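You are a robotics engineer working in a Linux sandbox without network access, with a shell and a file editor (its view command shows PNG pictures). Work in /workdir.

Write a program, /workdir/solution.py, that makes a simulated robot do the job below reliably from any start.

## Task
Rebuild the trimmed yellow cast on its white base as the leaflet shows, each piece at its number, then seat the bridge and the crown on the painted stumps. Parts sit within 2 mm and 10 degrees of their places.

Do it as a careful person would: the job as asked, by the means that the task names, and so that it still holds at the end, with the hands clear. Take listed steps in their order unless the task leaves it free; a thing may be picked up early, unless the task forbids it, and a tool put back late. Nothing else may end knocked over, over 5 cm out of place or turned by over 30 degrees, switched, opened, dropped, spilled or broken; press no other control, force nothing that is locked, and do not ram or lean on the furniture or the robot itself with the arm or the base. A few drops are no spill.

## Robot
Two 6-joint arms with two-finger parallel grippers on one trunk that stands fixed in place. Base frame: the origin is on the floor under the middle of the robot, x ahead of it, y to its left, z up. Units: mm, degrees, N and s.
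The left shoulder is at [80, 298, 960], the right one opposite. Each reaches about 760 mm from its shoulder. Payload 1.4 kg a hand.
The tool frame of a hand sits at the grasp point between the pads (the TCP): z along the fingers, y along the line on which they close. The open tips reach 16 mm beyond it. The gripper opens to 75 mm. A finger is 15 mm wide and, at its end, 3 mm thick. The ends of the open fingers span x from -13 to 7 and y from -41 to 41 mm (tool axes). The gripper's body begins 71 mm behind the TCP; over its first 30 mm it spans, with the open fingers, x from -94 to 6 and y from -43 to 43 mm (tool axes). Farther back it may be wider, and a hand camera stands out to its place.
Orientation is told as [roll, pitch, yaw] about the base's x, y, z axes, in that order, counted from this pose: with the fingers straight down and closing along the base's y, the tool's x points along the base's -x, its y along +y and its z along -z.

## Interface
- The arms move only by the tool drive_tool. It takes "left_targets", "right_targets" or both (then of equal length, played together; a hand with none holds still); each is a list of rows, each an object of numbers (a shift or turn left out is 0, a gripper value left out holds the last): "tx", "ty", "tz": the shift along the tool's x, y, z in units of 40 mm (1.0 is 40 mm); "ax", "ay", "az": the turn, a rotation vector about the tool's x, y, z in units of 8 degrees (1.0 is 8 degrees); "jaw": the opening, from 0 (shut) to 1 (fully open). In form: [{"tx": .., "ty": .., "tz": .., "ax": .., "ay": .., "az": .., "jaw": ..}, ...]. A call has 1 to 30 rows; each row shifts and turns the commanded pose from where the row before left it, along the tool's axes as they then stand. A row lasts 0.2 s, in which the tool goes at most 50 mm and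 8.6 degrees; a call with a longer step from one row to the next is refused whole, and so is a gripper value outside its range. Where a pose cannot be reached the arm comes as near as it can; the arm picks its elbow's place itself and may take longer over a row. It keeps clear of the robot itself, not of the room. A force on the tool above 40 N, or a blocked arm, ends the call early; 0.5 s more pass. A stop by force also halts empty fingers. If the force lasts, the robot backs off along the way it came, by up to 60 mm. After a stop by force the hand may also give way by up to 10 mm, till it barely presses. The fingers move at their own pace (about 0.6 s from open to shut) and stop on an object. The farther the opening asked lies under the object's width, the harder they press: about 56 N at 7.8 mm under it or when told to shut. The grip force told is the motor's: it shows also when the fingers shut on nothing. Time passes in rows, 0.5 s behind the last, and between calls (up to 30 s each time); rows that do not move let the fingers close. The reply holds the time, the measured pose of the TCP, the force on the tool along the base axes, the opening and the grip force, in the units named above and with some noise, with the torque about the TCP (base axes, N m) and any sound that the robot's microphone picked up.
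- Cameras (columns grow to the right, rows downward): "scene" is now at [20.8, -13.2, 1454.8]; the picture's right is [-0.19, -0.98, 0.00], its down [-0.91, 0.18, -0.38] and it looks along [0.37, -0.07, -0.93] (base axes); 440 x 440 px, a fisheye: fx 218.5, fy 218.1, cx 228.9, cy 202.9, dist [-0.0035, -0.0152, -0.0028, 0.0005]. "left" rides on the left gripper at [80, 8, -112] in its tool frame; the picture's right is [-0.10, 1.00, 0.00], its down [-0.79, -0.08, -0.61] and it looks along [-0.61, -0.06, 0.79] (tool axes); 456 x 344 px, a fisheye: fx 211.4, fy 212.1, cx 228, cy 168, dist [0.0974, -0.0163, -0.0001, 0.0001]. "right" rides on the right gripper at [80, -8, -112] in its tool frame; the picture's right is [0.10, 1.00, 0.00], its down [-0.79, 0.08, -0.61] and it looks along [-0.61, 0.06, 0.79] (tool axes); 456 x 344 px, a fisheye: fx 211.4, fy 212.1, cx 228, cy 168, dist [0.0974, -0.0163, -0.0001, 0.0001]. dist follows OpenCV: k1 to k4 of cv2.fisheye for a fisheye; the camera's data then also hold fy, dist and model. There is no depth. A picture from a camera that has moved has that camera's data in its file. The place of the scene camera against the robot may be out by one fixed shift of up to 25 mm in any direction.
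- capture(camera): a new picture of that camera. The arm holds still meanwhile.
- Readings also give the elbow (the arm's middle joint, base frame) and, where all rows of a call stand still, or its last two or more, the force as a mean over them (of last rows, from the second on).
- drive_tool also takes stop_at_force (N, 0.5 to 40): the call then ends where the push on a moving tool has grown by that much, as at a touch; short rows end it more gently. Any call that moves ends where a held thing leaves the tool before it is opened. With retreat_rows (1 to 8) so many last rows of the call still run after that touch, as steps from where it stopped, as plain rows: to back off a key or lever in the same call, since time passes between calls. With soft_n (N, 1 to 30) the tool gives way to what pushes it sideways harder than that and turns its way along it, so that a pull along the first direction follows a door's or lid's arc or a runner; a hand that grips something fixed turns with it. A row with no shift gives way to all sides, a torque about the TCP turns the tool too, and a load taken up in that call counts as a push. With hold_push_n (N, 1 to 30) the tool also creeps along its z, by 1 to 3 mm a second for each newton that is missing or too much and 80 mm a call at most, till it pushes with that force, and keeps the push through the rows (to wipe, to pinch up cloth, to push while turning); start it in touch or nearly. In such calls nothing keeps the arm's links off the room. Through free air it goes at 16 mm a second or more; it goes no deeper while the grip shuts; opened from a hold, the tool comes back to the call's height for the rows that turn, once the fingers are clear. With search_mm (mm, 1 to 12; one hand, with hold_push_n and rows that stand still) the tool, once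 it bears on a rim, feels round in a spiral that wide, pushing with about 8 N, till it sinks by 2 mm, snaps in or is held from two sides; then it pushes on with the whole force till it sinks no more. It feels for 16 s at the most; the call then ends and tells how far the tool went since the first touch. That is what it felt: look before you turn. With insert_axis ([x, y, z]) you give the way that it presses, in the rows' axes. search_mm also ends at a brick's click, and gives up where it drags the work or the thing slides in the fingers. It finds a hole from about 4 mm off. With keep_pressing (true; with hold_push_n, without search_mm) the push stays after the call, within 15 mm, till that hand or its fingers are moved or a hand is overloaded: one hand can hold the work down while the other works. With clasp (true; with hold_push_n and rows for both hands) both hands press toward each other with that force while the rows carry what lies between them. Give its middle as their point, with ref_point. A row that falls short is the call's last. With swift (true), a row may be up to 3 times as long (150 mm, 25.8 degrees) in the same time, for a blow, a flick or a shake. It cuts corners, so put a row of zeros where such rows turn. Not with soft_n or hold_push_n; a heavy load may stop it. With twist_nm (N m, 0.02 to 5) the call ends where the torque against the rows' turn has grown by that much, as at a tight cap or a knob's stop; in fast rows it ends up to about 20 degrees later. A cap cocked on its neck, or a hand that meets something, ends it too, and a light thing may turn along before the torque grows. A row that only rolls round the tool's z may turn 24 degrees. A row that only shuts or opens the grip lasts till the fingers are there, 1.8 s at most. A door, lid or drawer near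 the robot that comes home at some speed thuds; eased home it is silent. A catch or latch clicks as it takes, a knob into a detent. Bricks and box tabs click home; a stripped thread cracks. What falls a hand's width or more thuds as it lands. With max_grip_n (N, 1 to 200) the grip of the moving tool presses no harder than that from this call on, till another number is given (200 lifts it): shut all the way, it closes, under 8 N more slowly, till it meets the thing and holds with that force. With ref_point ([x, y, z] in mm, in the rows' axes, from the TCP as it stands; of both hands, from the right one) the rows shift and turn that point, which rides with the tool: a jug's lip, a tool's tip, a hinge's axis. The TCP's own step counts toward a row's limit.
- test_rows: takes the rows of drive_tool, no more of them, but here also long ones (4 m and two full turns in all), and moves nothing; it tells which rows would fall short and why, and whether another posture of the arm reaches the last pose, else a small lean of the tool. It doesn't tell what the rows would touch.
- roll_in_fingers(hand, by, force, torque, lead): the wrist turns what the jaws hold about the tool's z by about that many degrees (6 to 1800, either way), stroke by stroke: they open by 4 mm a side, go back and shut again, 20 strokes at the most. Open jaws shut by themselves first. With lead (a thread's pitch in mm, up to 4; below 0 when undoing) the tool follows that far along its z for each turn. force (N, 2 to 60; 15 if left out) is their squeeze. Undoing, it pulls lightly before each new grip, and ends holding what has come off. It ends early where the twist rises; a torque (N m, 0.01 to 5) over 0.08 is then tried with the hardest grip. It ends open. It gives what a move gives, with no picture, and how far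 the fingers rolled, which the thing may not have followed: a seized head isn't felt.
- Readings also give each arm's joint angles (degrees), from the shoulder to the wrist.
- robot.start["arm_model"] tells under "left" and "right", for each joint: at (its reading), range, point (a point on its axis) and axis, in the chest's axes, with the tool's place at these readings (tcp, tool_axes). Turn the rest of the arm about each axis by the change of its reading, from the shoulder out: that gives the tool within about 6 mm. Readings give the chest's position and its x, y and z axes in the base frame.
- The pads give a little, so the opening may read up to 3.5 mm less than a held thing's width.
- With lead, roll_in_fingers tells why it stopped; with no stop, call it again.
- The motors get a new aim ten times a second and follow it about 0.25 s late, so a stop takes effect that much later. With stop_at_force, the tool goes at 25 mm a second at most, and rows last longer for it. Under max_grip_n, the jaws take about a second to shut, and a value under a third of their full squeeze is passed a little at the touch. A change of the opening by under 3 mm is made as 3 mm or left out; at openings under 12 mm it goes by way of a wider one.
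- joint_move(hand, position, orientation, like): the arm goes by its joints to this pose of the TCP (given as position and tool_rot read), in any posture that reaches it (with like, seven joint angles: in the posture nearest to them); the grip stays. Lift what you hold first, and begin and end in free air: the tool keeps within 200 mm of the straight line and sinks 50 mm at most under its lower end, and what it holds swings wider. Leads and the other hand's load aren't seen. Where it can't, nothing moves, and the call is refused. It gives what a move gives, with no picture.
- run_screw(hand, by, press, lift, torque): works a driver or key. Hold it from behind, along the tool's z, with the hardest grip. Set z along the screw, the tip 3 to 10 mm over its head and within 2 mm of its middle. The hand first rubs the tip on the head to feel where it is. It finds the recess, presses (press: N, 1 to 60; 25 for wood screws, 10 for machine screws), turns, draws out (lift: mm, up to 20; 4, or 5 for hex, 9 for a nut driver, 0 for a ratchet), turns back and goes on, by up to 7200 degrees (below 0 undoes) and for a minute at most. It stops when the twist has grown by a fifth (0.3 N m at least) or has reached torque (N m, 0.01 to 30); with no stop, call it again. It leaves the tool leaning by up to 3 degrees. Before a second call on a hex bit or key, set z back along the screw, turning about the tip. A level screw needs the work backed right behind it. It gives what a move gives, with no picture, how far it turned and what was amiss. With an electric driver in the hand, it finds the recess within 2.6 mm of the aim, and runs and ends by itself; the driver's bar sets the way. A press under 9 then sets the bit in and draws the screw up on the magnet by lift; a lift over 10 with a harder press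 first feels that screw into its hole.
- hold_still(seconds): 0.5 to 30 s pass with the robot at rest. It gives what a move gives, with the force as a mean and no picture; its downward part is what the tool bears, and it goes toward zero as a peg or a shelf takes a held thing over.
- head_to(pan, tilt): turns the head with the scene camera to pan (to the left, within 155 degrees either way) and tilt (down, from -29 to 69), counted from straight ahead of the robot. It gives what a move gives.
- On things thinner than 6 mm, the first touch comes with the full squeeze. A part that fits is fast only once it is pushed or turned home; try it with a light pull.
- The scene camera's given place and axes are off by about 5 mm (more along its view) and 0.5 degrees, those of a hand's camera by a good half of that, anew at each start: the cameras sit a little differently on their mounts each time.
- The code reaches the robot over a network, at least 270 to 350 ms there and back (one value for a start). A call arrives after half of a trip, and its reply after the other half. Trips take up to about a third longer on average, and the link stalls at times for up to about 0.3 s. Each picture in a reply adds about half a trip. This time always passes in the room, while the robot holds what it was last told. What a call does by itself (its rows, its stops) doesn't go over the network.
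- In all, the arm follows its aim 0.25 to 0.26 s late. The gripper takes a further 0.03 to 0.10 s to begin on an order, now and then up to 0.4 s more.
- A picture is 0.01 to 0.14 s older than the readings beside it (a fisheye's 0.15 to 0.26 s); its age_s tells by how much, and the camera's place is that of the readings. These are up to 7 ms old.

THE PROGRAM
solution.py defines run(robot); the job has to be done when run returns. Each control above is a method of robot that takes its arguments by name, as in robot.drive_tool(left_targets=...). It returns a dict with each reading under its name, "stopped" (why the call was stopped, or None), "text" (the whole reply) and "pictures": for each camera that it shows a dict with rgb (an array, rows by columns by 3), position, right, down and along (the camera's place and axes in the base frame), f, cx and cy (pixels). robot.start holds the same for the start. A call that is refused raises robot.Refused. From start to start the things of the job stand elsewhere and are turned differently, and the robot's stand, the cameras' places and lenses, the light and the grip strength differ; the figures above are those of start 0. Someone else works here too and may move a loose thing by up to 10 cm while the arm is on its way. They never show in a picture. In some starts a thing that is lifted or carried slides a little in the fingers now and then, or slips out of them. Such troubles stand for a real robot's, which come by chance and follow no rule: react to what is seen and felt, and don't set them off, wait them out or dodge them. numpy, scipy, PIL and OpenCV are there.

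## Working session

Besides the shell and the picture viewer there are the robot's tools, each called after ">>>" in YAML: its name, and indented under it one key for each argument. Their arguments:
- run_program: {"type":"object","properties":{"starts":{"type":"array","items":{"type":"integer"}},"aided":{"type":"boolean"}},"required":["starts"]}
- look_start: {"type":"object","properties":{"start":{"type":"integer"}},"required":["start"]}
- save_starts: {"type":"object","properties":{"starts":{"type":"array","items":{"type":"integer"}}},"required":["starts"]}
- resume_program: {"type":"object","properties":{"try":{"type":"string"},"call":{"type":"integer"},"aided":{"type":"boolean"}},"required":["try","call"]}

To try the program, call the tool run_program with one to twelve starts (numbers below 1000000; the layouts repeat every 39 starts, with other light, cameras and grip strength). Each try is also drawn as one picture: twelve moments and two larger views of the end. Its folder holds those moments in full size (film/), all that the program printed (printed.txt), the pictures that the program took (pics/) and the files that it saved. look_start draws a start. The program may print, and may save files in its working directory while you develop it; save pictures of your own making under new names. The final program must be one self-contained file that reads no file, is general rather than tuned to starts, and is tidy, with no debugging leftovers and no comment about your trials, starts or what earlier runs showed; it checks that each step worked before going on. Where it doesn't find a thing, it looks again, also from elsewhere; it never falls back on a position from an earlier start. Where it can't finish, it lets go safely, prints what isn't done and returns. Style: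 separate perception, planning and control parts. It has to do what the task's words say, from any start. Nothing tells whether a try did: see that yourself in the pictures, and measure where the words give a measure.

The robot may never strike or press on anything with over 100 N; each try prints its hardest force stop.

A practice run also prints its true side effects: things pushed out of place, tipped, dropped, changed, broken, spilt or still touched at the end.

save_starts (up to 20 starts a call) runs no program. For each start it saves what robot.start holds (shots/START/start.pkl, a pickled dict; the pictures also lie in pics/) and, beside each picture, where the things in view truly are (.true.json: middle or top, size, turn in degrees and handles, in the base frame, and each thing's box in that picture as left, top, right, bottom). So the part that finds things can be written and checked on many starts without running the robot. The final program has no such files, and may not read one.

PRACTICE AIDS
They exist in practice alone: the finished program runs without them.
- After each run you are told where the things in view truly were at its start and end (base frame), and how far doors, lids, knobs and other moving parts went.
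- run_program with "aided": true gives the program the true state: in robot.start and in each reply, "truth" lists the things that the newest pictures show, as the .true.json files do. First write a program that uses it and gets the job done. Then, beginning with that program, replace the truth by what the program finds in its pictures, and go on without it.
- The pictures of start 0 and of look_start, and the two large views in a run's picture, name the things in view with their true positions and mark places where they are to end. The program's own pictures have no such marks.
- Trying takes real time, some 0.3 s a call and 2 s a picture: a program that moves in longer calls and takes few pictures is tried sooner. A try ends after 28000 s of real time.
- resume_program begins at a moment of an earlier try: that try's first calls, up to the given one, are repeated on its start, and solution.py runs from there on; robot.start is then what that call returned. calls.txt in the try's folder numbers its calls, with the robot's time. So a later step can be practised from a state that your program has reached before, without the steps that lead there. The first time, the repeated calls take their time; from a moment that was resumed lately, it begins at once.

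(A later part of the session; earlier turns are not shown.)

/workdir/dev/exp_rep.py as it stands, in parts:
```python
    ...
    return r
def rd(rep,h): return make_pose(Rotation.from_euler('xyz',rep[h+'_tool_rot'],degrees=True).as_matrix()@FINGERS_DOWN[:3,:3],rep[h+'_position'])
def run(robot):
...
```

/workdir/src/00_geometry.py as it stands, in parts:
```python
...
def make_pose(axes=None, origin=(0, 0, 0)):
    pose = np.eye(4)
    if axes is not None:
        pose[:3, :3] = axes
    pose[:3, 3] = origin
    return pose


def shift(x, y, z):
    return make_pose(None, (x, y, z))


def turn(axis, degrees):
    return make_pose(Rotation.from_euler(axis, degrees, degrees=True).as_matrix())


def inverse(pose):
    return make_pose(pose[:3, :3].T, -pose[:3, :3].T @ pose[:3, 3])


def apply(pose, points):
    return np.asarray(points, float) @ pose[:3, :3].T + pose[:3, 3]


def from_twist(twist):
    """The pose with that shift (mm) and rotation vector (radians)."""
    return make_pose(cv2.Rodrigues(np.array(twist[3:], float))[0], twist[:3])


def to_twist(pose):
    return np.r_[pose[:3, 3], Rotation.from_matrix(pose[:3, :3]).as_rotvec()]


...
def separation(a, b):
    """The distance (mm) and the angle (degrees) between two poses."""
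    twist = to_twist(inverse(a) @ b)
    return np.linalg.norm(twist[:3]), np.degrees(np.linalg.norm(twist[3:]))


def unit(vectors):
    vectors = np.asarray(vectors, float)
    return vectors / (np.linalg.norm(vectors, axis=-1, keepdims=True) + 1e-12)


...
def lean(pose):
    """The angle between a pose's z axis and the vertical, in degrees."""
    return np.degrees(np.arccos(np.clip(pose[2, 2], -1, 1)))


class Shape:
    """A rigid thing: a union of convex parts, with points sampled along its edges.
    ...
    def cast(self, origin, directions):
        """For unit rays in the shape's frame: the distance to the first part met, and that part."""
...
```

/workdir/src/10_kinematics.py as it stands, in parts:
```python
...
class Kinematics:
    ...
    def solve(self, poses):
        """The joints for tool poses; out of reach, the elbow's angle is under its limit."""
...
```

View /workdir/dev/a.png

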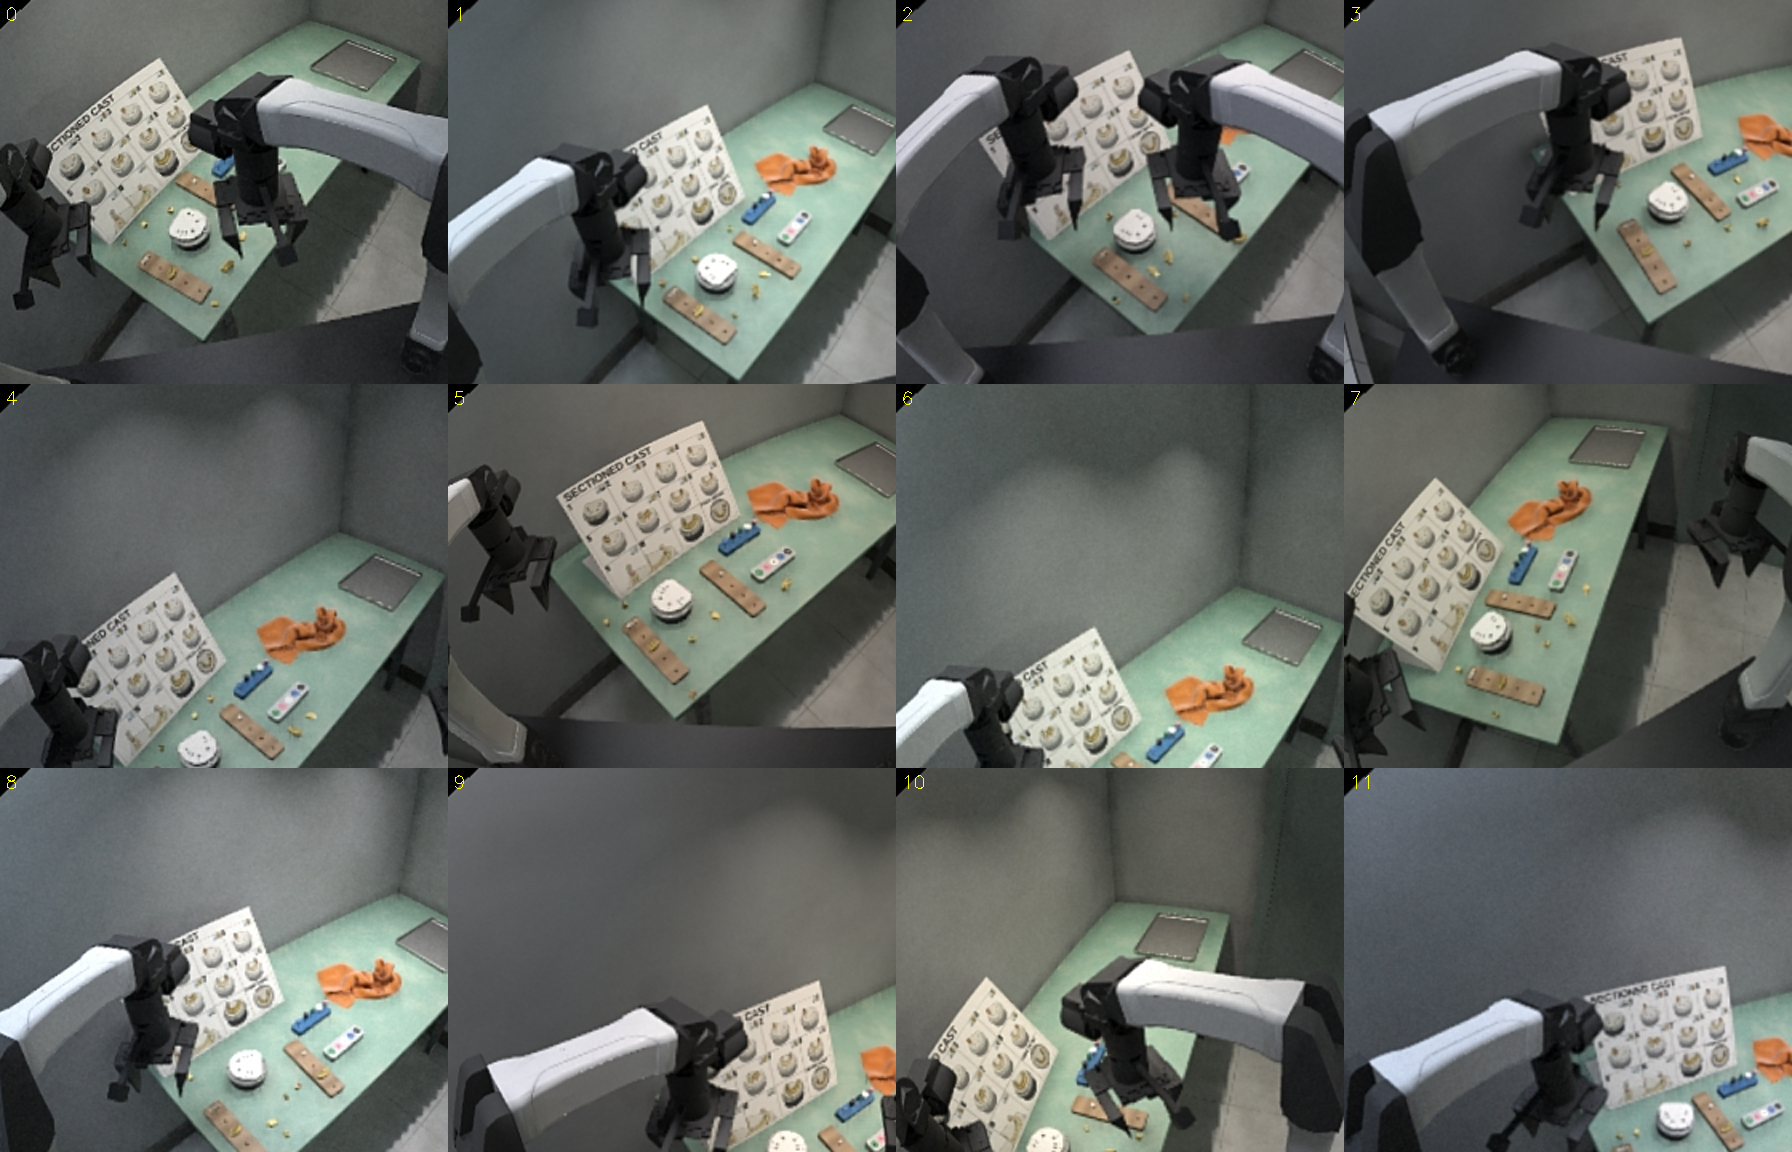

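```bash
cd /workdir; cat > src/30_tracking.py <<'EOF'


# ======================================================================================
# Perception: pictures, and the fit of a known shape to their edges.
# ======================================================================================

# Middle and spread of log(red / green) and log(blue / green), for each kind of surface.
CHROMA = {
    "yellow": ((0.11, -0.74), (0.15, 0.30)),
    "white": ((0.01, -0.02), (0.09, 0.11)),
    "bench": ((-0.20, -0.10), (0.10, 0.11)),
    "wood": ((0.21, -0.25), (0.09, 0.11)),
    "red": ((1.00, -0.20), (0.55, 0.30)),
    "green": ((-0.80, -0.50), (0.42, 0.28)),
    "blue": ((-0.50, 0.55), (0.35, 0.35)),
}


def likeness(rgb, material):
    """How far colours look like that surface, from 0 to 1."""
    middle, spread = CHROMA[material]
    rgb = np.maximum(rgb, 0) + 4
    off = ((np.log(rgb[..., 0] / rgb[..., 1]) - middle[0]) / spread[0]) ** 2 \
        + ((np.log(rgb[..., 2] / rgb[..., 1]) - middle[1]) / spread[1]) ** 2
    return np.clip((rgb.max(-1) - 20) / 16, 0, 1) / (1 + (off / 1.2) ** 2)


class Picture:
    """A fisheye picture and the pose of its camera."""

    def __init__(self, data, white=(1, 1, 1)):
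        self.rgb = np.asarray(data["rgb"], np.float32) / np.float32(white)
        self.focal = np.array([data["f"], data["fy"]])
        self.centre = np.array([data["cx"], data["cy"]])
        self.distortion = list(data["dist"])[::-1] + [1.0]
        axes = np.array([data["right"], data["down"], data["along"]]).T
        self.camera = make_pose(Rotation.from_matrix(axes).as_matrix(), data["position"])
        self.joints = None
        self.opening = None
        self._maps = {}

    def pixels(self, points):
        """Where points of the camera's frame show."""
        across = np.hypot(points[..., 0], points[..., 1]) + 1e-9
        angle = np.minimum(np.arctan2(across, points[..., 2]), 1.7)
        scale = angle * np.polyval(self.distortion, angle ** 2) / across
        return points[..., :2] * scale[..., None] * self.focal + self.centre

    def rays(self, pixels):
        """The unit rays through pixels, in the camera's frame."""
        plane = (np.asarray(pixels, float) - self.centre) / self.focal
        radius = angle = np.hypot(plane[..., 0], plane[..., 1]) + 1e-9
        for _ in range(6):
            angle = radius / np.polyval(self.distortion, angle ** 2)
        return np.dstack([plane * (np.sin(angle) / radius)[..., None], np.cos(angle)[..., None]]
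                         ).reshape(plane.shape[:-1] + (3,)) if plane.ndim == 3 else \
            np.concatenate([plane * (np.sin(angle) / radius)[..., None], np.cos(angle)[..., None]], -1)

    def project(self, points):
        return self.pixels(apply(inverse(self.camera), points))

    def on_level(self, pixels, height):
        """Where the rays through pixels meet a level plane."""
        rays = self.rays(pixels) @ self.camera[:3, :3].T
        return self.camera[:3, 3] + rays * (height - self.camera[2, 3]) / np.minimum(rays[..., 2:], -1e-6)

    def covers(self, pixels, border=3):
        size = np.array(self.rgb.shape[1::-1])
        return (((pixels >= border) & (pixels <= size - 1 - border)).all(-1)
                & (np.linalg.norm(pixels - self.centre, axis=-1) < 228 - border))

    def sample(self, pixels, image=None, interpolation=cv2.INTER_LINEAR):
        image = self.rgb if image is None else image
        grid = np.asarray(pixels, np.float32).reshape(-1, pixels.shape[-2], 2)
        values = cv2.remap(image, grid, None, interpolation)
        return values.reshape(pixels.shape[:-1] + image.shape[2:])

    def map_of(self, material):
        if material not in self._maps:
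            self._maps[material] = likeness(cv2.GaussianBlur(self.rgb, (0, 0), 0.6), material).astype(np.float32)
        return self._maps[material]


def nudged(pose, change):
    """The pose shifted, and turned about its own origin, along the axes of its parent frame."""
    return make_pose(from_twist(change)[:3, :3] @ pose[:3, :3], pose[:3, 3] + change[:3])


def change_between(a, b):
    return np.r_[b[:3, 3] - a[:3, 3], Rotation.from_matrix(b[:3, :3] @ a[:3, :3].T).as_rotvec()]


def information(shifts, turns):
    """The information matrix of independent spreads in mm and in degrees."""
    return np.diag(np.r_[np.broadcast_to(shifts, 3), np.radians(np.broadcast_to(turns, 3))] ** -2.0)


@dataclass
class View:
    """A picture, with its camera and the bodies that may hide things, in the frame of a fit."""
    picture: Picture
    camera: np.ndarray
    others: list = field(default_factory=list)
    steadiness: np.ndarray = field(default_factory=lambda: information(1e-3, 1e-3))

    def meets(self, bodies, pixels):
        """The distance to the first of the bodies along each pixel's ray, its material and part."""
        rays = self.picture.rays(pixels) @ self.camera[:3, :3].T
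        nearest = np.full(len(rays), np.inf)
        material, part = np.full(len(rays), "", "U8"), np.full(len(rays), -1)
        for index, (shape, pose) in enumerate(bodies):
            distance, which = shape.cast(apply(inverse(pose), self.camera[:3, 3]), rays @ pose[:3, :3])
            nearer = distance < nearest
            nearest[nearer] = distance[nearer]
            material[nearer] = np.array(shape.materials)[which[nearer]]
            part[nearer] = which[nearer] if index == 0 else -1
        return nearest, material, part


class Edges:
    """The edges that a view shows within some pixels of those of a shape at a guessed pose."""

    STEP, PEAKS, NOISE, CLUTTER = 0.5, 3, 0.3, 0.06

    def __init__(self, view, shape, pose, reach):
        self.view, self.shape = view, shape
        self._choose(pose)
        self.offsets = np.zeros((len(self.index), self.PEAKS))
        self.scores = np.zeros((len(self.index), self.PEAKS))
        if len(self.index):
            self._measure(reach)

    def _pixels(self, pose, points):
        return self.view.picture.pixels(apply(inverse(self.view.camera) @ pose, points))

    def _choose(self, pose):
        """Keeps the outline, the sharp creases and the marks, as far as nothing hides them."""
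        shape, picture = self.shape, self.view.picture
        sight = apply(inverse(pose), self.view.camera[:3, 3]) - shape.points
        facing = np.stack([(normal * unit(sight)).sum(1) for normal in (shape.n1, shape.n2)])
        outline = (facing[0] > 0) != (facing[1] > 0)
        mark = (shape.part < 0) & (facing[0] > 0.15)
        crease = (facing.min(0) > 0.15) & ((shape.n1 * shape.n2).sum(1) < 0.85)
        index = np.flatnonzero((outline | mark | crease) & (shape.material != "hidden"))
        points, tangent = shape.points[index], shape.tangent[index]
        distance = np.linalg.norm(sight[index], axis=1)
        pixels = self._pixels(pose, points)
        along = (self._pixels(pose, points + 0.1 * tangent) - pixels) / 0.1
        outward = np.where(mark[index, None], np.cross(tangent, shape.n1[index]), (shape.n1 + shape.n2)[index])
        normal = unit(along)[:, ::-1] * [1, -1]
        normal *= np.sign(((self._pixels(pose, points + 0.1 * outward) - pixels) * normal).sum(1))[:, None]
        bodies = [(shape, pose)] + self.view.others
        probes = np.vstack([pixels - 0.5 * normal, pixels + 1.2 * normal])
        depth, material, part = (np.split(a, 2) for a in self.view.meets(bodies, probes))
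        own = np.where(mark[index], part[0], shape.part[index])
        hidden = [(depth[k] < distance - 1.5) & ((part[k] != own) | (part[k] < 0)) for k in (0, 1)]
        scale = np.linalg.norm(along, axis=1)
        keep = ~hidden[0] & ~hidden[1] & picture.covers(pixels)
        keep &= outline[index] | (shape.to_corner[index] * scale > 0.8)
        self.index, self.pixels, self.normal = index[keep], pixels[keep], normal[keep]
        self.material, self.behind = shape.material[self.index], material[1][keep]
        self.faint = self.material == self.behind
        self.weight = np.minimum(shape.length[self.index] * scale[keep] / 2, 1) * np.where(self.faint, 0.5, 1)

    def _measure(self, reach):
        """Finds the steps in colour across each edge, and rates them by the colours on their sides."""
        steps = np.arange(-reach - 2, reach + 2.01, self.STEP)
        lines = self.pixels[:, None] + steps[:, None] * self.normal[:, None]
        side = 0.7 * self.normal[:, None, ::-1] * [1, -1]
        profile = sum(self.view.picture.sample(lines + k * side, interpolation=cv2.INTER_CUBIC) for k in (-1, 0, 1)) / 3
        slope = np.sqrt(((profile[:, 2:] - profile[:, :-2]) ** 2).mean(2))
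        before, height, after = slope[:, 1:-3], slope[:, 2:-2], slope[:, 3:-1]
        inside, outside = profile[:, :-6], profile[:, 6:]
        contrast = height / (2.0 + 0.03 * profile[:, 3:-3].mean(2))
        score = (height > before) * (height >= after) * contrast ** 2 / (1 + contrast ** 2)
        for material in np.unique(self.material):
            rows = self.material == material
            if material in CHROMA:
                alike = likeness(outside[rows], material)
                score[rows] *= 0.08 + 0.92 * likeness(inside[rows], material)
                if material != "white":
                    score[rows] *= 1 - 0.8 * np.where(self.faint[rows, None], 1 - alike, alike)
                else:
                    brighter = inside[rows].mean(2) / (inside[rows].mean(2) + outside[rows].mean(2) + 1)
                    score[rows] *= np.clip(3 * brighter - 0.5, 0.1, 1)
            else:
                score[rows] *= outside[rows].sum(2) > inside[rows].sum(2)
        offsets = steps[3:-3] + self.STEP * np.clip(0.5 * (before - after) / (before - 2 * height + after - 1e-6), -1, 1)
        best = np.argsort(-score * np.exp(-0.5 * (offsets / reach) ** 2), axis=1)[:, :self.PEAKS]
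        self.offsets, self.scores = np.take_along_axis(offsets, best, 1), np.take_along_axis(score, best, 1)

    def misses(self, pose, tolerance):
        """For each edge point: how far it is from the picture's edge, and how surely that is its own."""
        moved = ((self._pixels(pose, self.shape.points[self.index]) - self.pixels) * self.normal).sum(1)
        gaps = self.offsets - moved[:, None]
        belief = self.scores * np.exp(-0.5 * (gaps / tolerance) ** 2)
        total = belief.sum(1)
        return (belief * gaps).sum(1) / (total + 1e-12), total / (total + self.CLUTTER), total

    def slopes(self, pose):
        """How each edge point moves across its edge as it shifts along the axes of the fit."""
        points = apply(pose, self.shape.points[self.index])
        probes = points + np.vstack([np.zeros(3), 0.01 * np.eye(3)])[:, None]
        pixels = self._pixels(np.eye(4), probes)
        return ((pixels[1:] - pixels[0]) * self.normal).sum(2).T / 0.01, points - pose[:3, 3]

    def equations(self, pose, tolerance):
        gaps, sureness, _ = self.misses(pose, tolerance)
        slopes, arms = self.slopes(pose)
        jacobian = np.c_[slopes, np.cross(arms, slopes)]
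        weighted = jacobian.T * self.weight * sureness / max(self.NOISE, 0.6 * tolerance) ** 2
        return weighted @ jacobian, weighted @ gaps

    def support(self, pose):
        """The length of the clear edges that were found, and of those that should show."""
        clear = self.weight * ~self.faint
        return clear @ np.minimum(self.misses(pose, 0.6)[2] / 0.4, 1), clear.sum()


@dataclass
class Fit:
    pose: np.ndarray
    information: np.ndarray
    support: float
    evidence: float
    poses: list


def fit_shape(shape, guess, prior, views, reaches=(5, 3, 2, 2), expected=None):
    """The pose at which the shape's edges lie on those of the views.

    prior is the information that the expected pose (by default the guess) carries. Each view
    may see the shape a little off the common pose, as far as its steadiness allows.
    """
    pose, expected = guess, guess if expected is None else expected
    slack = np.zeros((len(views), 6))
    for reach in reaches:
        edges = [Edges(view, shape, nudged(pose, own), reach) for view, own in zip(views, slack)]
        for tolerance in np.maximum(reach * np.array([0.55, 0.4, 0.3, 0.22]), 0.45):
            total, pull, terms = prior.copy(), prior @ change_between(pose, expected), []
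            for view, found, own in zip(views, edges, slack):
                hessian, gradient = found.equations(nudged(pose, own), tolerance)
                give = np.linalg.inv(hessian + view.steadiness)
                rest = give @ (gradient - view.steadiness @ own)
                total += hessian - hessian @ give @ hessian
                pull += gradient - hessian @ rest
                terms.append((rest, give @ hessian))
            step = np.linalg.solve(total, pull)
            pose = nudged(pose, step)
            slack += [rest - coupling @ step for rest, coupling in terms]
    poses = [nudged(pose, own) for own in slack]
    found, due = np.sum([e.support(own) for e, own in zip(edges, poses)], axis=0)
    return Fit(pose, total, found / (due + 1), found, poses)
EOF
python - <<'EOF'
import re
s=open('/workdir/src/30_tracking.py').read()
a=s.index("        return np.dstack([plane"); b=s.index("    def project(self")
s=s[:a]+"        return np.concatenate([plane * (np.sin(angle) / radius)[..., None], np.cos(angle)[..., None]], -1)\n\n"+s[b:]
open('/workdir/src/30_tracking.py','w').write(s)
EOF
cat > src/20_models.py <<'EOF'


# ======================================================================================
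# The things of the job, as shapes.
# ======================================================================================

BENCH = 740.0
BASE_HEIGHT = 54.0

# In the base's frame the top face is at z = 0 and the front teeth are toward -y.
BASE_OUTLINE = [(12.01, -40.81), (30.22, -30.70), (41.23, -8.66), (41.24, 23.52), (30.16, 35.65)]
# Sockets 1 to 7: x, y, the angle of the outward direction, and the outer and inner widths.
SOCKETS = [(-25.49, 12.54, 185.4, 5.35, 3.68), (-23.89, 2.18, 193.5, 5.35, 3.68), (-21.04, -6.49, 203.1, 5.35, 3.68),
           (-11.57, -19.51, 234.6, 9.34, 5.75), (14.63, -16.95, 316.2, 9.34, 5.75), (23.99, 2.22, 346.5, 5.35, 3.68),
           (25.60, 12.55, 354.6, 5.35, 3.68)]
SOCKET_LENGTH = 8.03
BASE_DIGITS = [(-37.2, 11.3), (-35.3, -0.5), (-31.6, -10.9), (-18.2, -28.9), (23.0, -24.9), (35.2, -0.4), (37.2, 12.3)]


def prism(outline, bottom, top):
    return [(x, y, z) for z in (bottom, top) for x, y in outline]


def box(low, high):
    return np.array(list(itertools.product(*zip(low, high))), float)


def ring(radius, count=16):
    angles = np.arange(count) * 2 * np.pi / count
    return radius * np.c_[np.cos(angles), np.sin(angles)]


def socket_pose(index):
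    """A socket's mouth in the base's frame: its -y points out of the arch."""
    x, y, outward, _, _ = SOCKETS[index]
    return shift(x, y, 0) @ turn("z", outward + 90)


def base_shape():
    outline = BASE_OUTLINE + [(-x, y) for x, y in BASE_OUTLINE[::-1]]
    half, holes = SOCKET_LENGTH / 2, []
    for index, (_, _, _, outer, inner) in enumerate(SOCKETS):
        mouth = [(-outer / 2, -half, 0), (outer / 2, -half, 0), (inner / 2, half, 0), (-inner / 2, half, 0)]
        holes.append((apply(socket_pose(index), mouth), (0, 0, 1), "dark"))
    return Shape([(prism(outline, -13, 0), "white"), (prism(ring(49), -16, -12), "hidden")], holes, spacing=1.3)


BASE = base_shape()
EOF
cat > dev/env.py <<'EOF'
import glob,pickle,json,sys,time
for _f in sorted(glob.glob('/workdir/src/*.py')): exec(compile(open(_f).read(),_f,'exec'))
np.set_printoptions(suppress=True,precision=2,linewidth=200)
def loadpic(f,white=(1,1,1)):
    d=json.load(open(f[:-4]+'.json')); d['rgb']=cv2.imread(f)[...,::-1]
    return Picture(d,white)
def things(s):
    th={}
    for c in ['scene','left','right']:
        for t in json.load(open(f'/workdir/shots/{s}/pics/000_{c}.true.json'))['things']: th[t['name']]=t
    return th
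def draw(view,bodies,size=360,half=None,rot=True,text='',ticks=True,centre=None):
    pic=view.picture
    uv=pic.pixels(apply(inverse(view.camera)@bodies[0][1],bodies[0][0].corners))
    c=(uv.min(0)+uv.max(0))/2 if centre is None else np.array(centre,float); half=half or max(14,np.ptp(uv,axis=0).max()*0.62); k=size/2/half; sg=-1 if rot else 1
    g=(np.arange(size)-size/2+.5)/k*sg
    im=pic.sample(np.stack(np.meshgrid(g+c[0],g+c[1]),-1),interpolation=cv2.INTER_CUBIC)
    im=np.clip(im*235/max(1,np.percentile(im,99.5)),0,255).astype(np.uint8)[...,::-1].copy()
    to=lambda p:tuple(np.int32(((p-c)*k*sg+size/2-.5)*16))
    for sh,T in bodies:
        e=Edges(view,sh,T,2)
        if not len(e.index): continue
        gap,sure,tot=e.misses(T,0.8)
        for p,n,gp,t,f in zip(e.pixels,e.normal,gap,tot,e.faint):
            col=(255,0,255) if t<0.2 else (255,200,0) if f else (0,0,255)
            cv2.circle(im,to(p),14,col,-1,cv2.LINE_AA,4)
            if t>0.2 and ticks: cv2.line(im,to(p),to(p+n*gp*3),(0,255,0),1,cv2.LINE_AA,4)
    cv2.putText(im,text,(3,13),0,.42,(0,255,255),1,cv2.LINE_AA)
    return im
def sheet(ims,cols,out='/workdir/dev/a.png'):
    ims=list(ims)
    while len(ims)%cols: ims.append(np.zeros_like(ims[0]))
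    cv2.imwrite(out,np.vstack([np.hstack(ims[i:i+cols]) for i in range(0,len(ims),cols)]))
EOF
cat > dev/t.py <<'EOF'
exec(open('dev/env.py').read())
logs={s:pickle.load(open(f'runs/007_start{s}/log.pkl','rb'))['log'] for s in (2,10,18)}
x,V=pickle.load(open('dev/base_views.pkl','rb'))
rng=np.random.default_rng(0); ims=[];E=[];t=time.time()
for s,i,T,inl in V[::4]:
    pic=Picture(logs[s][i]['pic']); T=T.copy(); T[:3,3]*=0.982; cam=inverse(T)
    g=nudged(np.eye(4),np.r_[rng.normal(0,1.5,3),np.radians(rng.normal(0,1.5,3))])
    v=View(pic,cam); f=fit_shape(BASE,g,information(10,5),[v])
    sd=np.sqrt(np.diag(np.linalg.inv(f.information)))*[1,1,1,57,57,57]
    E.append(np.r_[to_twist(f.pose)*[1,1,1,57,57,57],f.support,f.evidence,inl,sd])
    if len(ims)<15: ims.append(draw(v,[(BASE,f.pose)],text='%.2f'%f.support))
print((time.time()-t)/len(E)); print(np.array(E)[:30]); sheet(ims,5)
EOF
python dev/t.py
```

```text
0.014852211538669282
[[  0.15   0.04  -0.15  -0.    -0.11  -0.03   0.96 224.59   0.87   0.06   0.02   0.06   0.07   0.06   0.06]
 [ -0.04   0.09  -0.2   -0.27   0.06   0.12   0.91 172.62   0.81   0.05   0.07   0.13   0.13   0.12   0.08]
 [  0.    -0.02   0.01  -0.04  -0.01  -0.02   0.98 217.62   0.94   0.03   0.07   0.08   0.07   0.08   0.08]
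 [  0.    -0.08  -0.13  -0.04  -0.04   0.02   0.97 195.23   0.95   0.04   0.07   0.09   0.09   0.15   0.1 ]
 [  0.05  -0.07  -0.09   0.12  -0.06   0.02   0.96 205.57   0.93   0.04   0.06   0.12   0.12   0.14   0.08]
 [  0.    -0.06  -0.11  -0.07  -0.06   0.04   0.96 168.57   0.9    0.04   0.08   0.14   0.13   0.16   0.1 ]
 [  0.01   0.03   0.03   0.01  -0.02  -0.02   0.97 211.93   0.9    0.04   0.06   0.06   0.06   0.06   0.07]
 [  0.17  -0.25  -0.2   -0.14   0.     0.01   0.99 151.22   0.95   0.07   0.14   0.12   0.08   0.09   0.11]
 [  0.    -0.03  -0.02  -0.1   -0.04  -0.08   0.97 245.61   0.92   0.04   0.02   0.09   0.13   0.1    0.06]
 [  0.14  -0.06  -0.09  -0.03  -0.08   0.05   0.98 129.02   0.94   0.15   0.07   0.12   0.09   0.08   0.08]
 [ -0.    -0.02  -0.06   0.07   0.21  -0.06   0.99 194.21   0.95   0.06   0.03   0.15   0.19   0.19   0.07]
 [  0.08   0.02  -0.13   0.08  -0.07  -0.12   0.94 224.77   0.89   0.04   0.03   0.1    0.15   0.13   0.06]
 [  0.18   0.06  -0.21   0.06  -0.09  -0.01   0.95 199.43   0.88   0.07   0.03   0.09   0.11   0.08   0.07]
 [ -0.06   0.     0.06   0.05   0.09   0.07   0.97 201.75   0.94   0.07   0.02   0.09   0.1    0.08   0.06]
 [ -0.1    0.     0.06  -0.05   0.08   0.     0.9  196.23   0.85   0.07   0.02   0.07   0.09   0.07   0.07]
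 [ -0.01  -0.03  -0.01  -0.02   0.03  -0.06   0.95 205.79   0.87   0.07   0.02   0.08   0.09   0.08   0.06]
 [ -0.06  -0.02   0.05   0.03   0.11   0.01   0.93 193.65   0.85   0.07   0.03   0.1    0.11   0.09   0.07]
 [ -0.07  -0.02   0.04  -0.22   0.22   0.07   0.92 184.65   0.82   0.08   0.03   0.09   0.1    0.08   0.07]
 [ -0.14  -0.01   0.2   -0.01   0.13   0.02   0.94 200.81   0.89   0.07   0.02   0.09   0.11   0.09   0.06]
 [ -0.04  -0.04   0.06   0.03   0.13   0.05   0.92 182.53   0.87   0.08   0.03   0.1    0.11   0.09   0.07]
 [ -0.1   -0.03   0.11  -0.08   0.14   0.01   0.95 197.43   0.9    0.07   0.03   0.09   0.11   0.09   0.07]
 [ -0.02  -0.02   0.01   0.07   0.08   0.04   0.93 205.34   0.87   0.06   0.02   0.09   0.1    0.08   0.06]
 [ -0.16  -0.03   0.22  -0.     0.15  -0.     0.97 202.46   0.91   0.07   0.02   0.09   0.1    0.08   0.06]
 [ -0.03  -0.01   0.    -0.1    0.05  -0.04   0.96 200.5    0.91   0.07   0.03   0.09   0.1    0.08   0.07]
 [  0.03   0.01  -0.06  -0.04  -0.03   0.03   0.95 201.79   0.9    0.07   0.03   0.09   0.1    0.08   0.07]
 [  0.09   0.02  -0.14  -0.07  -0.06   0.     0.96 203.42   0.88   0.07   0.03   0.09   0.1    0.08   0.07]
 [  0.03   0.01  -0.07  -0.07   0.05   0.09   0.96 202.34   0.86   0.07   0.03   0.09   0.1    0.08   0.06]
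 [ -0.01   0.12  -0.06   0.01  -0.01   0.04   0.96 185.29   0.94   0.03   0.11   0.07   0.06   0.06   0.1 ]
 [ -0.19   0.03  -0.17  -0.03   0.09   0.04   0.99 163.62   0.98   0.1    0.05   0.11   0.1    0.08   0.08]
 [  0.09  -0.1    0.15  -0.03  -0.09  -0.05   0.98 191.43   0.96   0.06   0.05   0.09   0.09   0.08   0.08]]
```

View /workdir/dev/a.png

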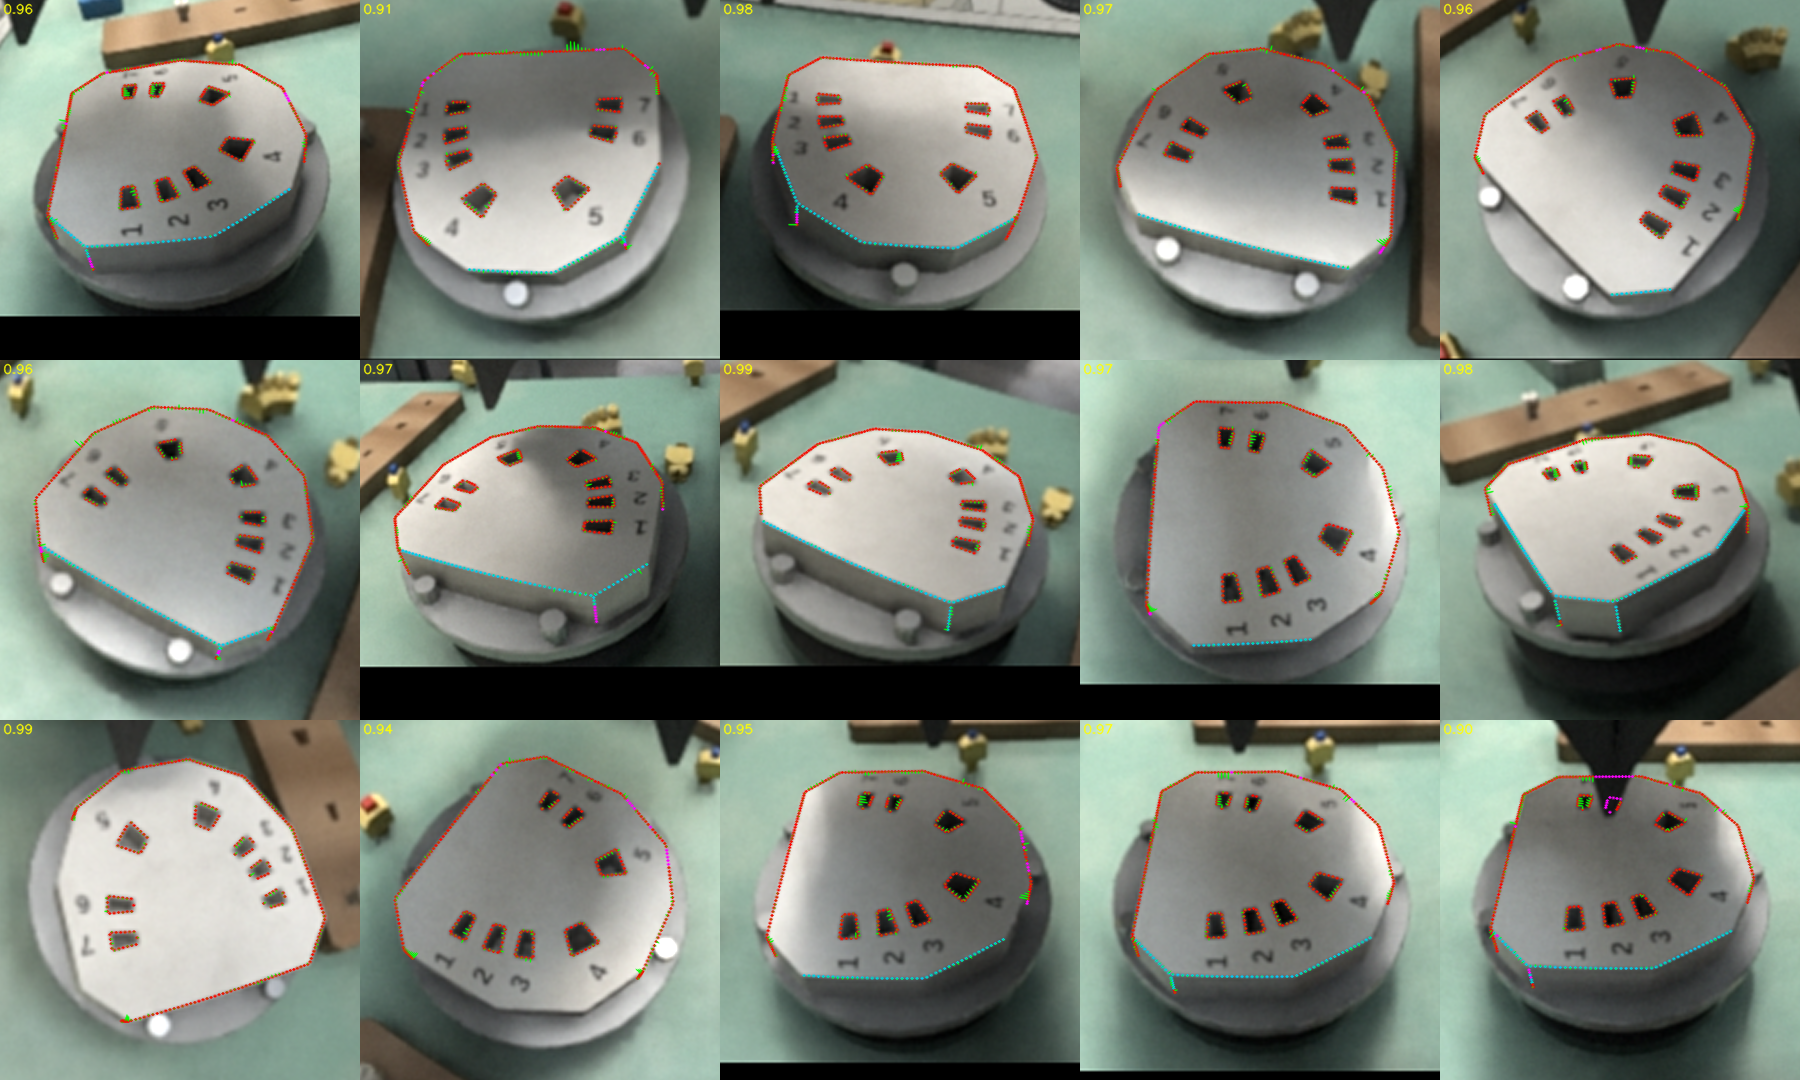

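```bash
cd /workdir; cat > src/35_finding.py <<'EOF'


# ======================================================================================
# Perception: finding things without a close guess.
# ======================================================================================

def level_grid(middle, half, step, height):
    """Points on a level plane around a middle, indexed by x and y."""
    x, y = (np.arange(m - h, m + h + step / 2, step) for m, h in zip(middle[:2], np.broadcast_to(half, 2)))
    return np.dstack([*np.meshgrid(x, y, indexing="ij"), np.full((len(x), len(y)), float(height))])


def find_white_disc(picture, middle, half):
    """The likeliest middle of the base: a white disc that has bench or wood around it."""
    step = 2.5
    grid = level_grid(middle, np.add(half, 70), step, BENCH + BASE_HEIGHT - 8)
    pixels = picture.project(grid)
    white, yellow, bench, wood = (picture.sample(pixels, picture.map_of(m)) for m in ("white", "yellow", "bench", "wood"))
    brightness = picture.sample(pixels).mean(2)
    white *= np.clip(brightness / (0.5 * np.percentile(brightness, 90)) - 0.3, 0, 1)
    radius = step * np.hypot(*np.mgrid[-28:29, -28:29])
    disc, rim = (mask.astype(np.float32) / mask.sum() for mask in (radius < 46, (radius > 53) & (radius < 68)))
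    inside = white + 0.5 * yellow - bench - wood
    score = cv2.filter2D(inside, -1, disc) + cv2.filter2D(bench + wood - 0.5 * white, -1, rim)
    score = score[28:-28, 28:-28]
    best = np.unravel_index(score.argmax(), score.shape)
    return grid[28:-28, 28:-28][best] if score[best] > 0.45 else None


def track_base(view, guess, riders=(), reaches=(5, 3, 2, 2), spread=(10, 5)):
    """Fits the base in one view; riders are the shapes that sit on it, with their poses on it."""
    view = View(view.picture, view.camera, view.others + [(shape, guess @ pose) for shape, pose in riders])
    return fit_shape(BASE, guess, information(*spread), [view], reaches)


def find_base(view, middle, half, riders=()):
    centre = find_white_disc(view.picture, middle, half)
    if centre is None:
        return None
    guesses = [shift(*centre[:2], BENCH + BASE_HEIGHT) @ turn("z", angle) for angle in range(0, 360, 12)]
    rough = [track_base(view, guess, riders, (10, 6), ((6, 6, 8), (2, 2, 8))) for guess in guesses]
    rough.sort(key=lambda fit: -fit.support)
    best = max((track_base(view, fit.pose, riders, (7, 4, 3, 2, 2)) for fit in rough[:4]), key=lambda fit: fit.support)
    return best if best.support > 0.75 and best.evidence > 40 else None
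EOF
cat > dev/t.py <<'EOF'
exec(open('dev/env.py').read())
logs={s:pickle.load(open(f'runs/007_start{s}/log.pkl','rb'))['log'] for s in (2,10,18)}
x,V=pickle.load(open('dev/base_views.pkl','rb'))
print(logs[2][0].keys())
t=time.time();bad=[];n=0
for s,i,T,inl in V[::3]:
    pic=Picture(logs[s][i]['pic']); T=T.copy(); T[:3,3]*=0.982
    b=things(s)['white cast base']['centre']; v=View(pic,pic.camera); n+=1
    f=find_base(v,np.add(b,[20,-15,0]),60)
    ref=pic.camera@T
    if f is None or separation(f.pose,ref)[0]>1.5:
        c=find_white_disc(pic,np.add(b,[20,-15,0]),60)
        print(s,i,f and (f.support,separation(f.pose,ref)),c is not None and (c-ref[:3,3]),lean(ref),T[:3,3]); bad.append(draw(v,[(BASE,ref)]))
print(n,(time.time()-t)/n)
if bad: sheet(bad[:15],5)
for s in range(20):
    p=loadpic(f'shots/{s}/pics/000_scene.png'); c=find_white_disc(p,(500,0),(300,400)); print(s,None if c is None else c[:2]-things(s)['white cast base']['centre'][:2])
EOF
python dev/t.py
```

```text
dict_keys(['h', 'qc', 'p', 'R', 'rep', 'rep2', 'pic'])
2 24 None [  0.54 -10.58  -9.71] 3.5042054030641023 [-18.74 -45.64 126.32]
2 36 (np.float64(0.7913323008366909), (np.float64(3.5409340822668396), np.float64(5.184937227897326))) [ 12.37 -19.15 -13.28] 3.4022882206566565 [ 55.28 -52.09 168.89]
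2 39 None [ 40.82 -23.79 -13.88] 3.071061270761787 [ 35.26 -42.75 171.55]
10 0 None [-5.67 -4.72 -2.4 ] 3.5441638653182723 [-35.15 -63.42 113.52]
10 108 None [  0.41  33.9  -16.93] 3.920426402110271 [ -2.81 -45.05 151.11]
10 111 None [ 14.72   2.37 -10.99] 4.373226136811615 [-17.51 -62.19 134.28]
10 117 None [  8.06  28.96 -17.19] 4.280039338179205 [-19.51 -42.76 168.39]
10 138 None [ 47.79  -6.82 -28.03] 7.780423831504195 [-25.32 -44.63 125.07]
18 0 None [ 19.56 -19.88 -15.01] 3.9845886363920586 [-51.01 -41.84 117.45]
18 24 None [ 13.59 -26.2  -17.25] 3.075111739179461 [-21.93 -29.79 162.39]
18 27 (np.float64(0.8637993592294015), (np.float64(3.5458291783847518), np.float64(2.566459624958485))) [  2.31 -10.56 -11.35] 1.8122710107824802 [ 53.14 -75.24 148.44]
18 30 None [  2.83 -27.97 -14.9 ] 2.461008991163463 [  3.82 -53.53 180.2 ]
18 48 None [ 11.27  -7.6  -13.85] 3.6636857113901056 [  3.6  -51.75 141.38]
18 51 None [ 10.86 -10.63 -14.29] 3.5143723967530707 [ -6.68 -50.74 141.75]
18 54 None [  9.71 -10.39 -14.32] 3.472442860197639 [-11.39 -50.54 142.01]
18 57 None [  9.9  -11.63 -14.89] 3.618602819913067 [ -8.33 -30.72 138.18]
18 60 None [  9.9  -11.15 -14.89] 3.504362439660189 [ -9.2  -40.72 139.83]
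18 63 None [ 11.44  -9.93 -15.14] 3.727887329788364 [-11.74 -68.21 143.88]
18 66 None [ 11.99 -11.93 -14.34] 3.592563932442798 [ -7.98 -35.3  148.33]
18 69 None [  9.54 -11.05 -14.2 ] 3.6577886136552373 [ -9.16 -44.86 144.07]
18 75 None [  9.94 -10.89 -14.17] 3.424004515134504 [ -8.72 -44.4  149.68]
18 78 None [ 11.88 -11.07 -14.05] 3.665199660768895 [ -8.94 -45.79 147.12]
18 81 None [ 11.15 -10.6  -14.51] 3.7347753706972253 [ -9.44 -50.15 142.95]
18 87 None [  9.24 -10.95 -14.21] 3.6345877781034437 [-15.45 -51.16 140.81]
18 90 None [  9.41  -8.96 -14.03] 3.4077130690546236 [-10.23 -51.15 141.01]
18 96 None [ 11.82 -11.24 -14.7 ] 3.4380515837806556 [ -5.46 -50.93 141.09]
150 0.3526731173197428
0 [25.   4.5]
1 [26.5 13.5]
2 [15.   6.5]
3 [7. 7.]
4 [-3.  10.5]
5 [ 0.5 14.5]
6 [ 13.5 -11.5]
7 [-12.   3.]
8 [10.5 -4.5]
9 [-14.   3.]
10 [-4.5 -8.5]
11 [15.5 -5. ]
12 [14.5  6.5]
13 [14. 20.]
14 [  2.5 -14. ]
15 [  9.  -11.5]
16 [  2.5 -27. ]
17 [22.  -6.5]
18 [-16. -11.]
19 [ 7.  14.5]
```

```bash
cd /workdir; python - <<'EOF'
s=open('src/35_finding.py').read()
a=s.index("def find_base(")
s=s[:a]+'''def find_base(view, middle, half, riders=()):
    """Seeks the white disc, then in it the block's outline and its dark sockets and numbers."""
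    centre = find_white_disc(view.picture, middle, half)
    if centre is None:
        return None
    step, top = 1.25, BENCH + BASE_HEIGHT
    grid = level_grid(centre, 90, step, top)
    grey = np.log(view.picture.sample(view.picture.project(grid)).min(2) + 5)
    white = view.picture.sample(view.picture.project(grid), view.picture.map_of("white"))
    square = np.ones((9, 9), np.uint8)
    spots = np.minimum(cv2.morphologyEx(grey, cv2.MORPH_BLACKHAT, square), 0.6) * cv2.morphologyEx(white, cv2.MORPH_CLOSE, square)
    steps = np.minimum(np.hypot(*np.gradient(grey)), 0.12) * cv2.dilate(white, square[:3, :3]) / 0.2
    spots, steps = (cv2.GaussianBlur(m, (0, 0), 1.3) - cv2.GaussianBlur(m, (0, 0), 5) for m in (spots, steps))
    dark = np.array([socket[:2] for socket in SOCKETS] + BASE_DIGITS)
    outline = BASE.points[(BASE.part == 0) & (BASE.points[:, 2] > -0.01), :2][::4]
    margin, rated = 42, []
    size = len(grid) - 2 * margin
    for angle, scale in itertools.product(range(0, 360, 5), (0.88, 0.94, 1.0, 1.06, 1.12)):
        score = 0
        for image, points in ((spots, dark), (steps, outline)):
            cells = np.round(points @ turn("z", angle)[:2, :2].T * scale / step).astype(int) + margin
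            score = score + sum(image[i:i + size, j:j + size] for i, j in cells) / len(cells)
        i, j = np.unravel_index(score.argmax(), score.shape)
        eye = view.camera[:3, 3]
        rated.append((score[i, j], shift(*(eye + (grid[i + margin, j + margin] - eye) / scale)) @ turn("z", angle)))
    rated.sort(key=lambda item: -item[0])
    fits = [track_base(view, guess, riders, (7, 5, 3, 2, 2)) for _, guess in rated[:8]]
    best = max(fits, key=lambda fit: fit.support)
    return best if best.support > 0.75 and best.evidence > 40 else None
'''
s=s.replace('''    brightness = picture.sample(pixels).mean(2)
    white *= np.clip(brightness / (0.5 * np.percentile(brightness, 90)) - 0.3, 0, 1)
''','''    white *= np.clip((picture.sample(pixels).mean(2) - 40) / 25, 0, 1)
''')
open('src/35_finding.py','w').write(s)
EOF
python dev/t.py
```

```text
dict_keys(['h', 'qc', 'p', 'R', 'rep', 'rep2', 'pic'])
10 138 (np.float64(0.8444965837621263), (np.float64(4.037743379893425), np.float64(2.084979400341111))) [ 47.79  -6.82 -28.03] 7.780423831504195 [-25.32 -44.63 125.07]
150 0.22387447516123454
0 [25.   4.5]
1 [26.5 13.5]
2 [15.   6.5]
3 [4.5 7. ]
4 [-3.  10.5]
5 [ 0.5 14.5]
6 [ 13.5 -11.5]
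7 [-12.   3.]
8 [ 8.  -4.5]
9 [-14.   3.]
10 [-4.5 -8.5]
11 [15.5 -5. ]
12 [14.5  6.5]
13 [14. 20.]
14 [  2.5 -14. ]
15 [  6.5 -11.5]
16 [  2.5 -27. ]
17 [22.  -6.5]
18 [-16. -11.]
19 [ 4.5 14.5]
```

```bash
cd /workdir; cat > dev/t.py <<'EOF'
exec(open('dev/env.py').read())
logs={s:pickle.load(open(f'runs/007_start{s}/log.pkl','rb'))['log'] for s in (2,10,18)}
x,V=pickle.load(open('dev/base_views.pkl','rb'))
board=Shape([(box((-210,0,0),(210,3,297)),'white')],spacing=6)
ims=[]
for s in (2,10,18):
    th=things(s); b=th['white cast base']; L=th['cast leaflet']
    B=shift(*b['centre'][:2],794)@turn('z',b['yaw']); Lc=shift(*L['centre'][:2],740)@turn('z',L['yaw'])
    views=[]
    for s_,i,T,inl in V:
        if s_!=s or i>90: continue
        T=T.copy(); T[:3,3]*=0.982
        views.append(View(Picture(logs[s][i]['pic']),B@inverse(T),steadiness=information(2,.3)))
    g=Lc@shift(0,-96,1)@turn('x',-27)
    f=fit_shape(board,g,information(20,5),views,(12,8,5,3,2))
    print(to_twist(inverse(Lc)@f.pose)*[1,1,1,57.3,57.3,57.3],f.support)
    for k in (3,20,41,55,70): ims.append(draw(views[k],[(board,f.poses[k])],half=228,centre=(228,172)))
sheet(ims,5)
EOF
python dev/t.py
```

```text
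[ -3.13 -98.27   8.39 -29.62   0.08  -0.55] 0.8937852862519202
[ -2.49 -97.5    7.68 -29.95  -0.18   0.08] 0.856490840216617
[  8.05 -88.37   5.05 -27.91  -0.57   1.45] 0.8141688274529282
```

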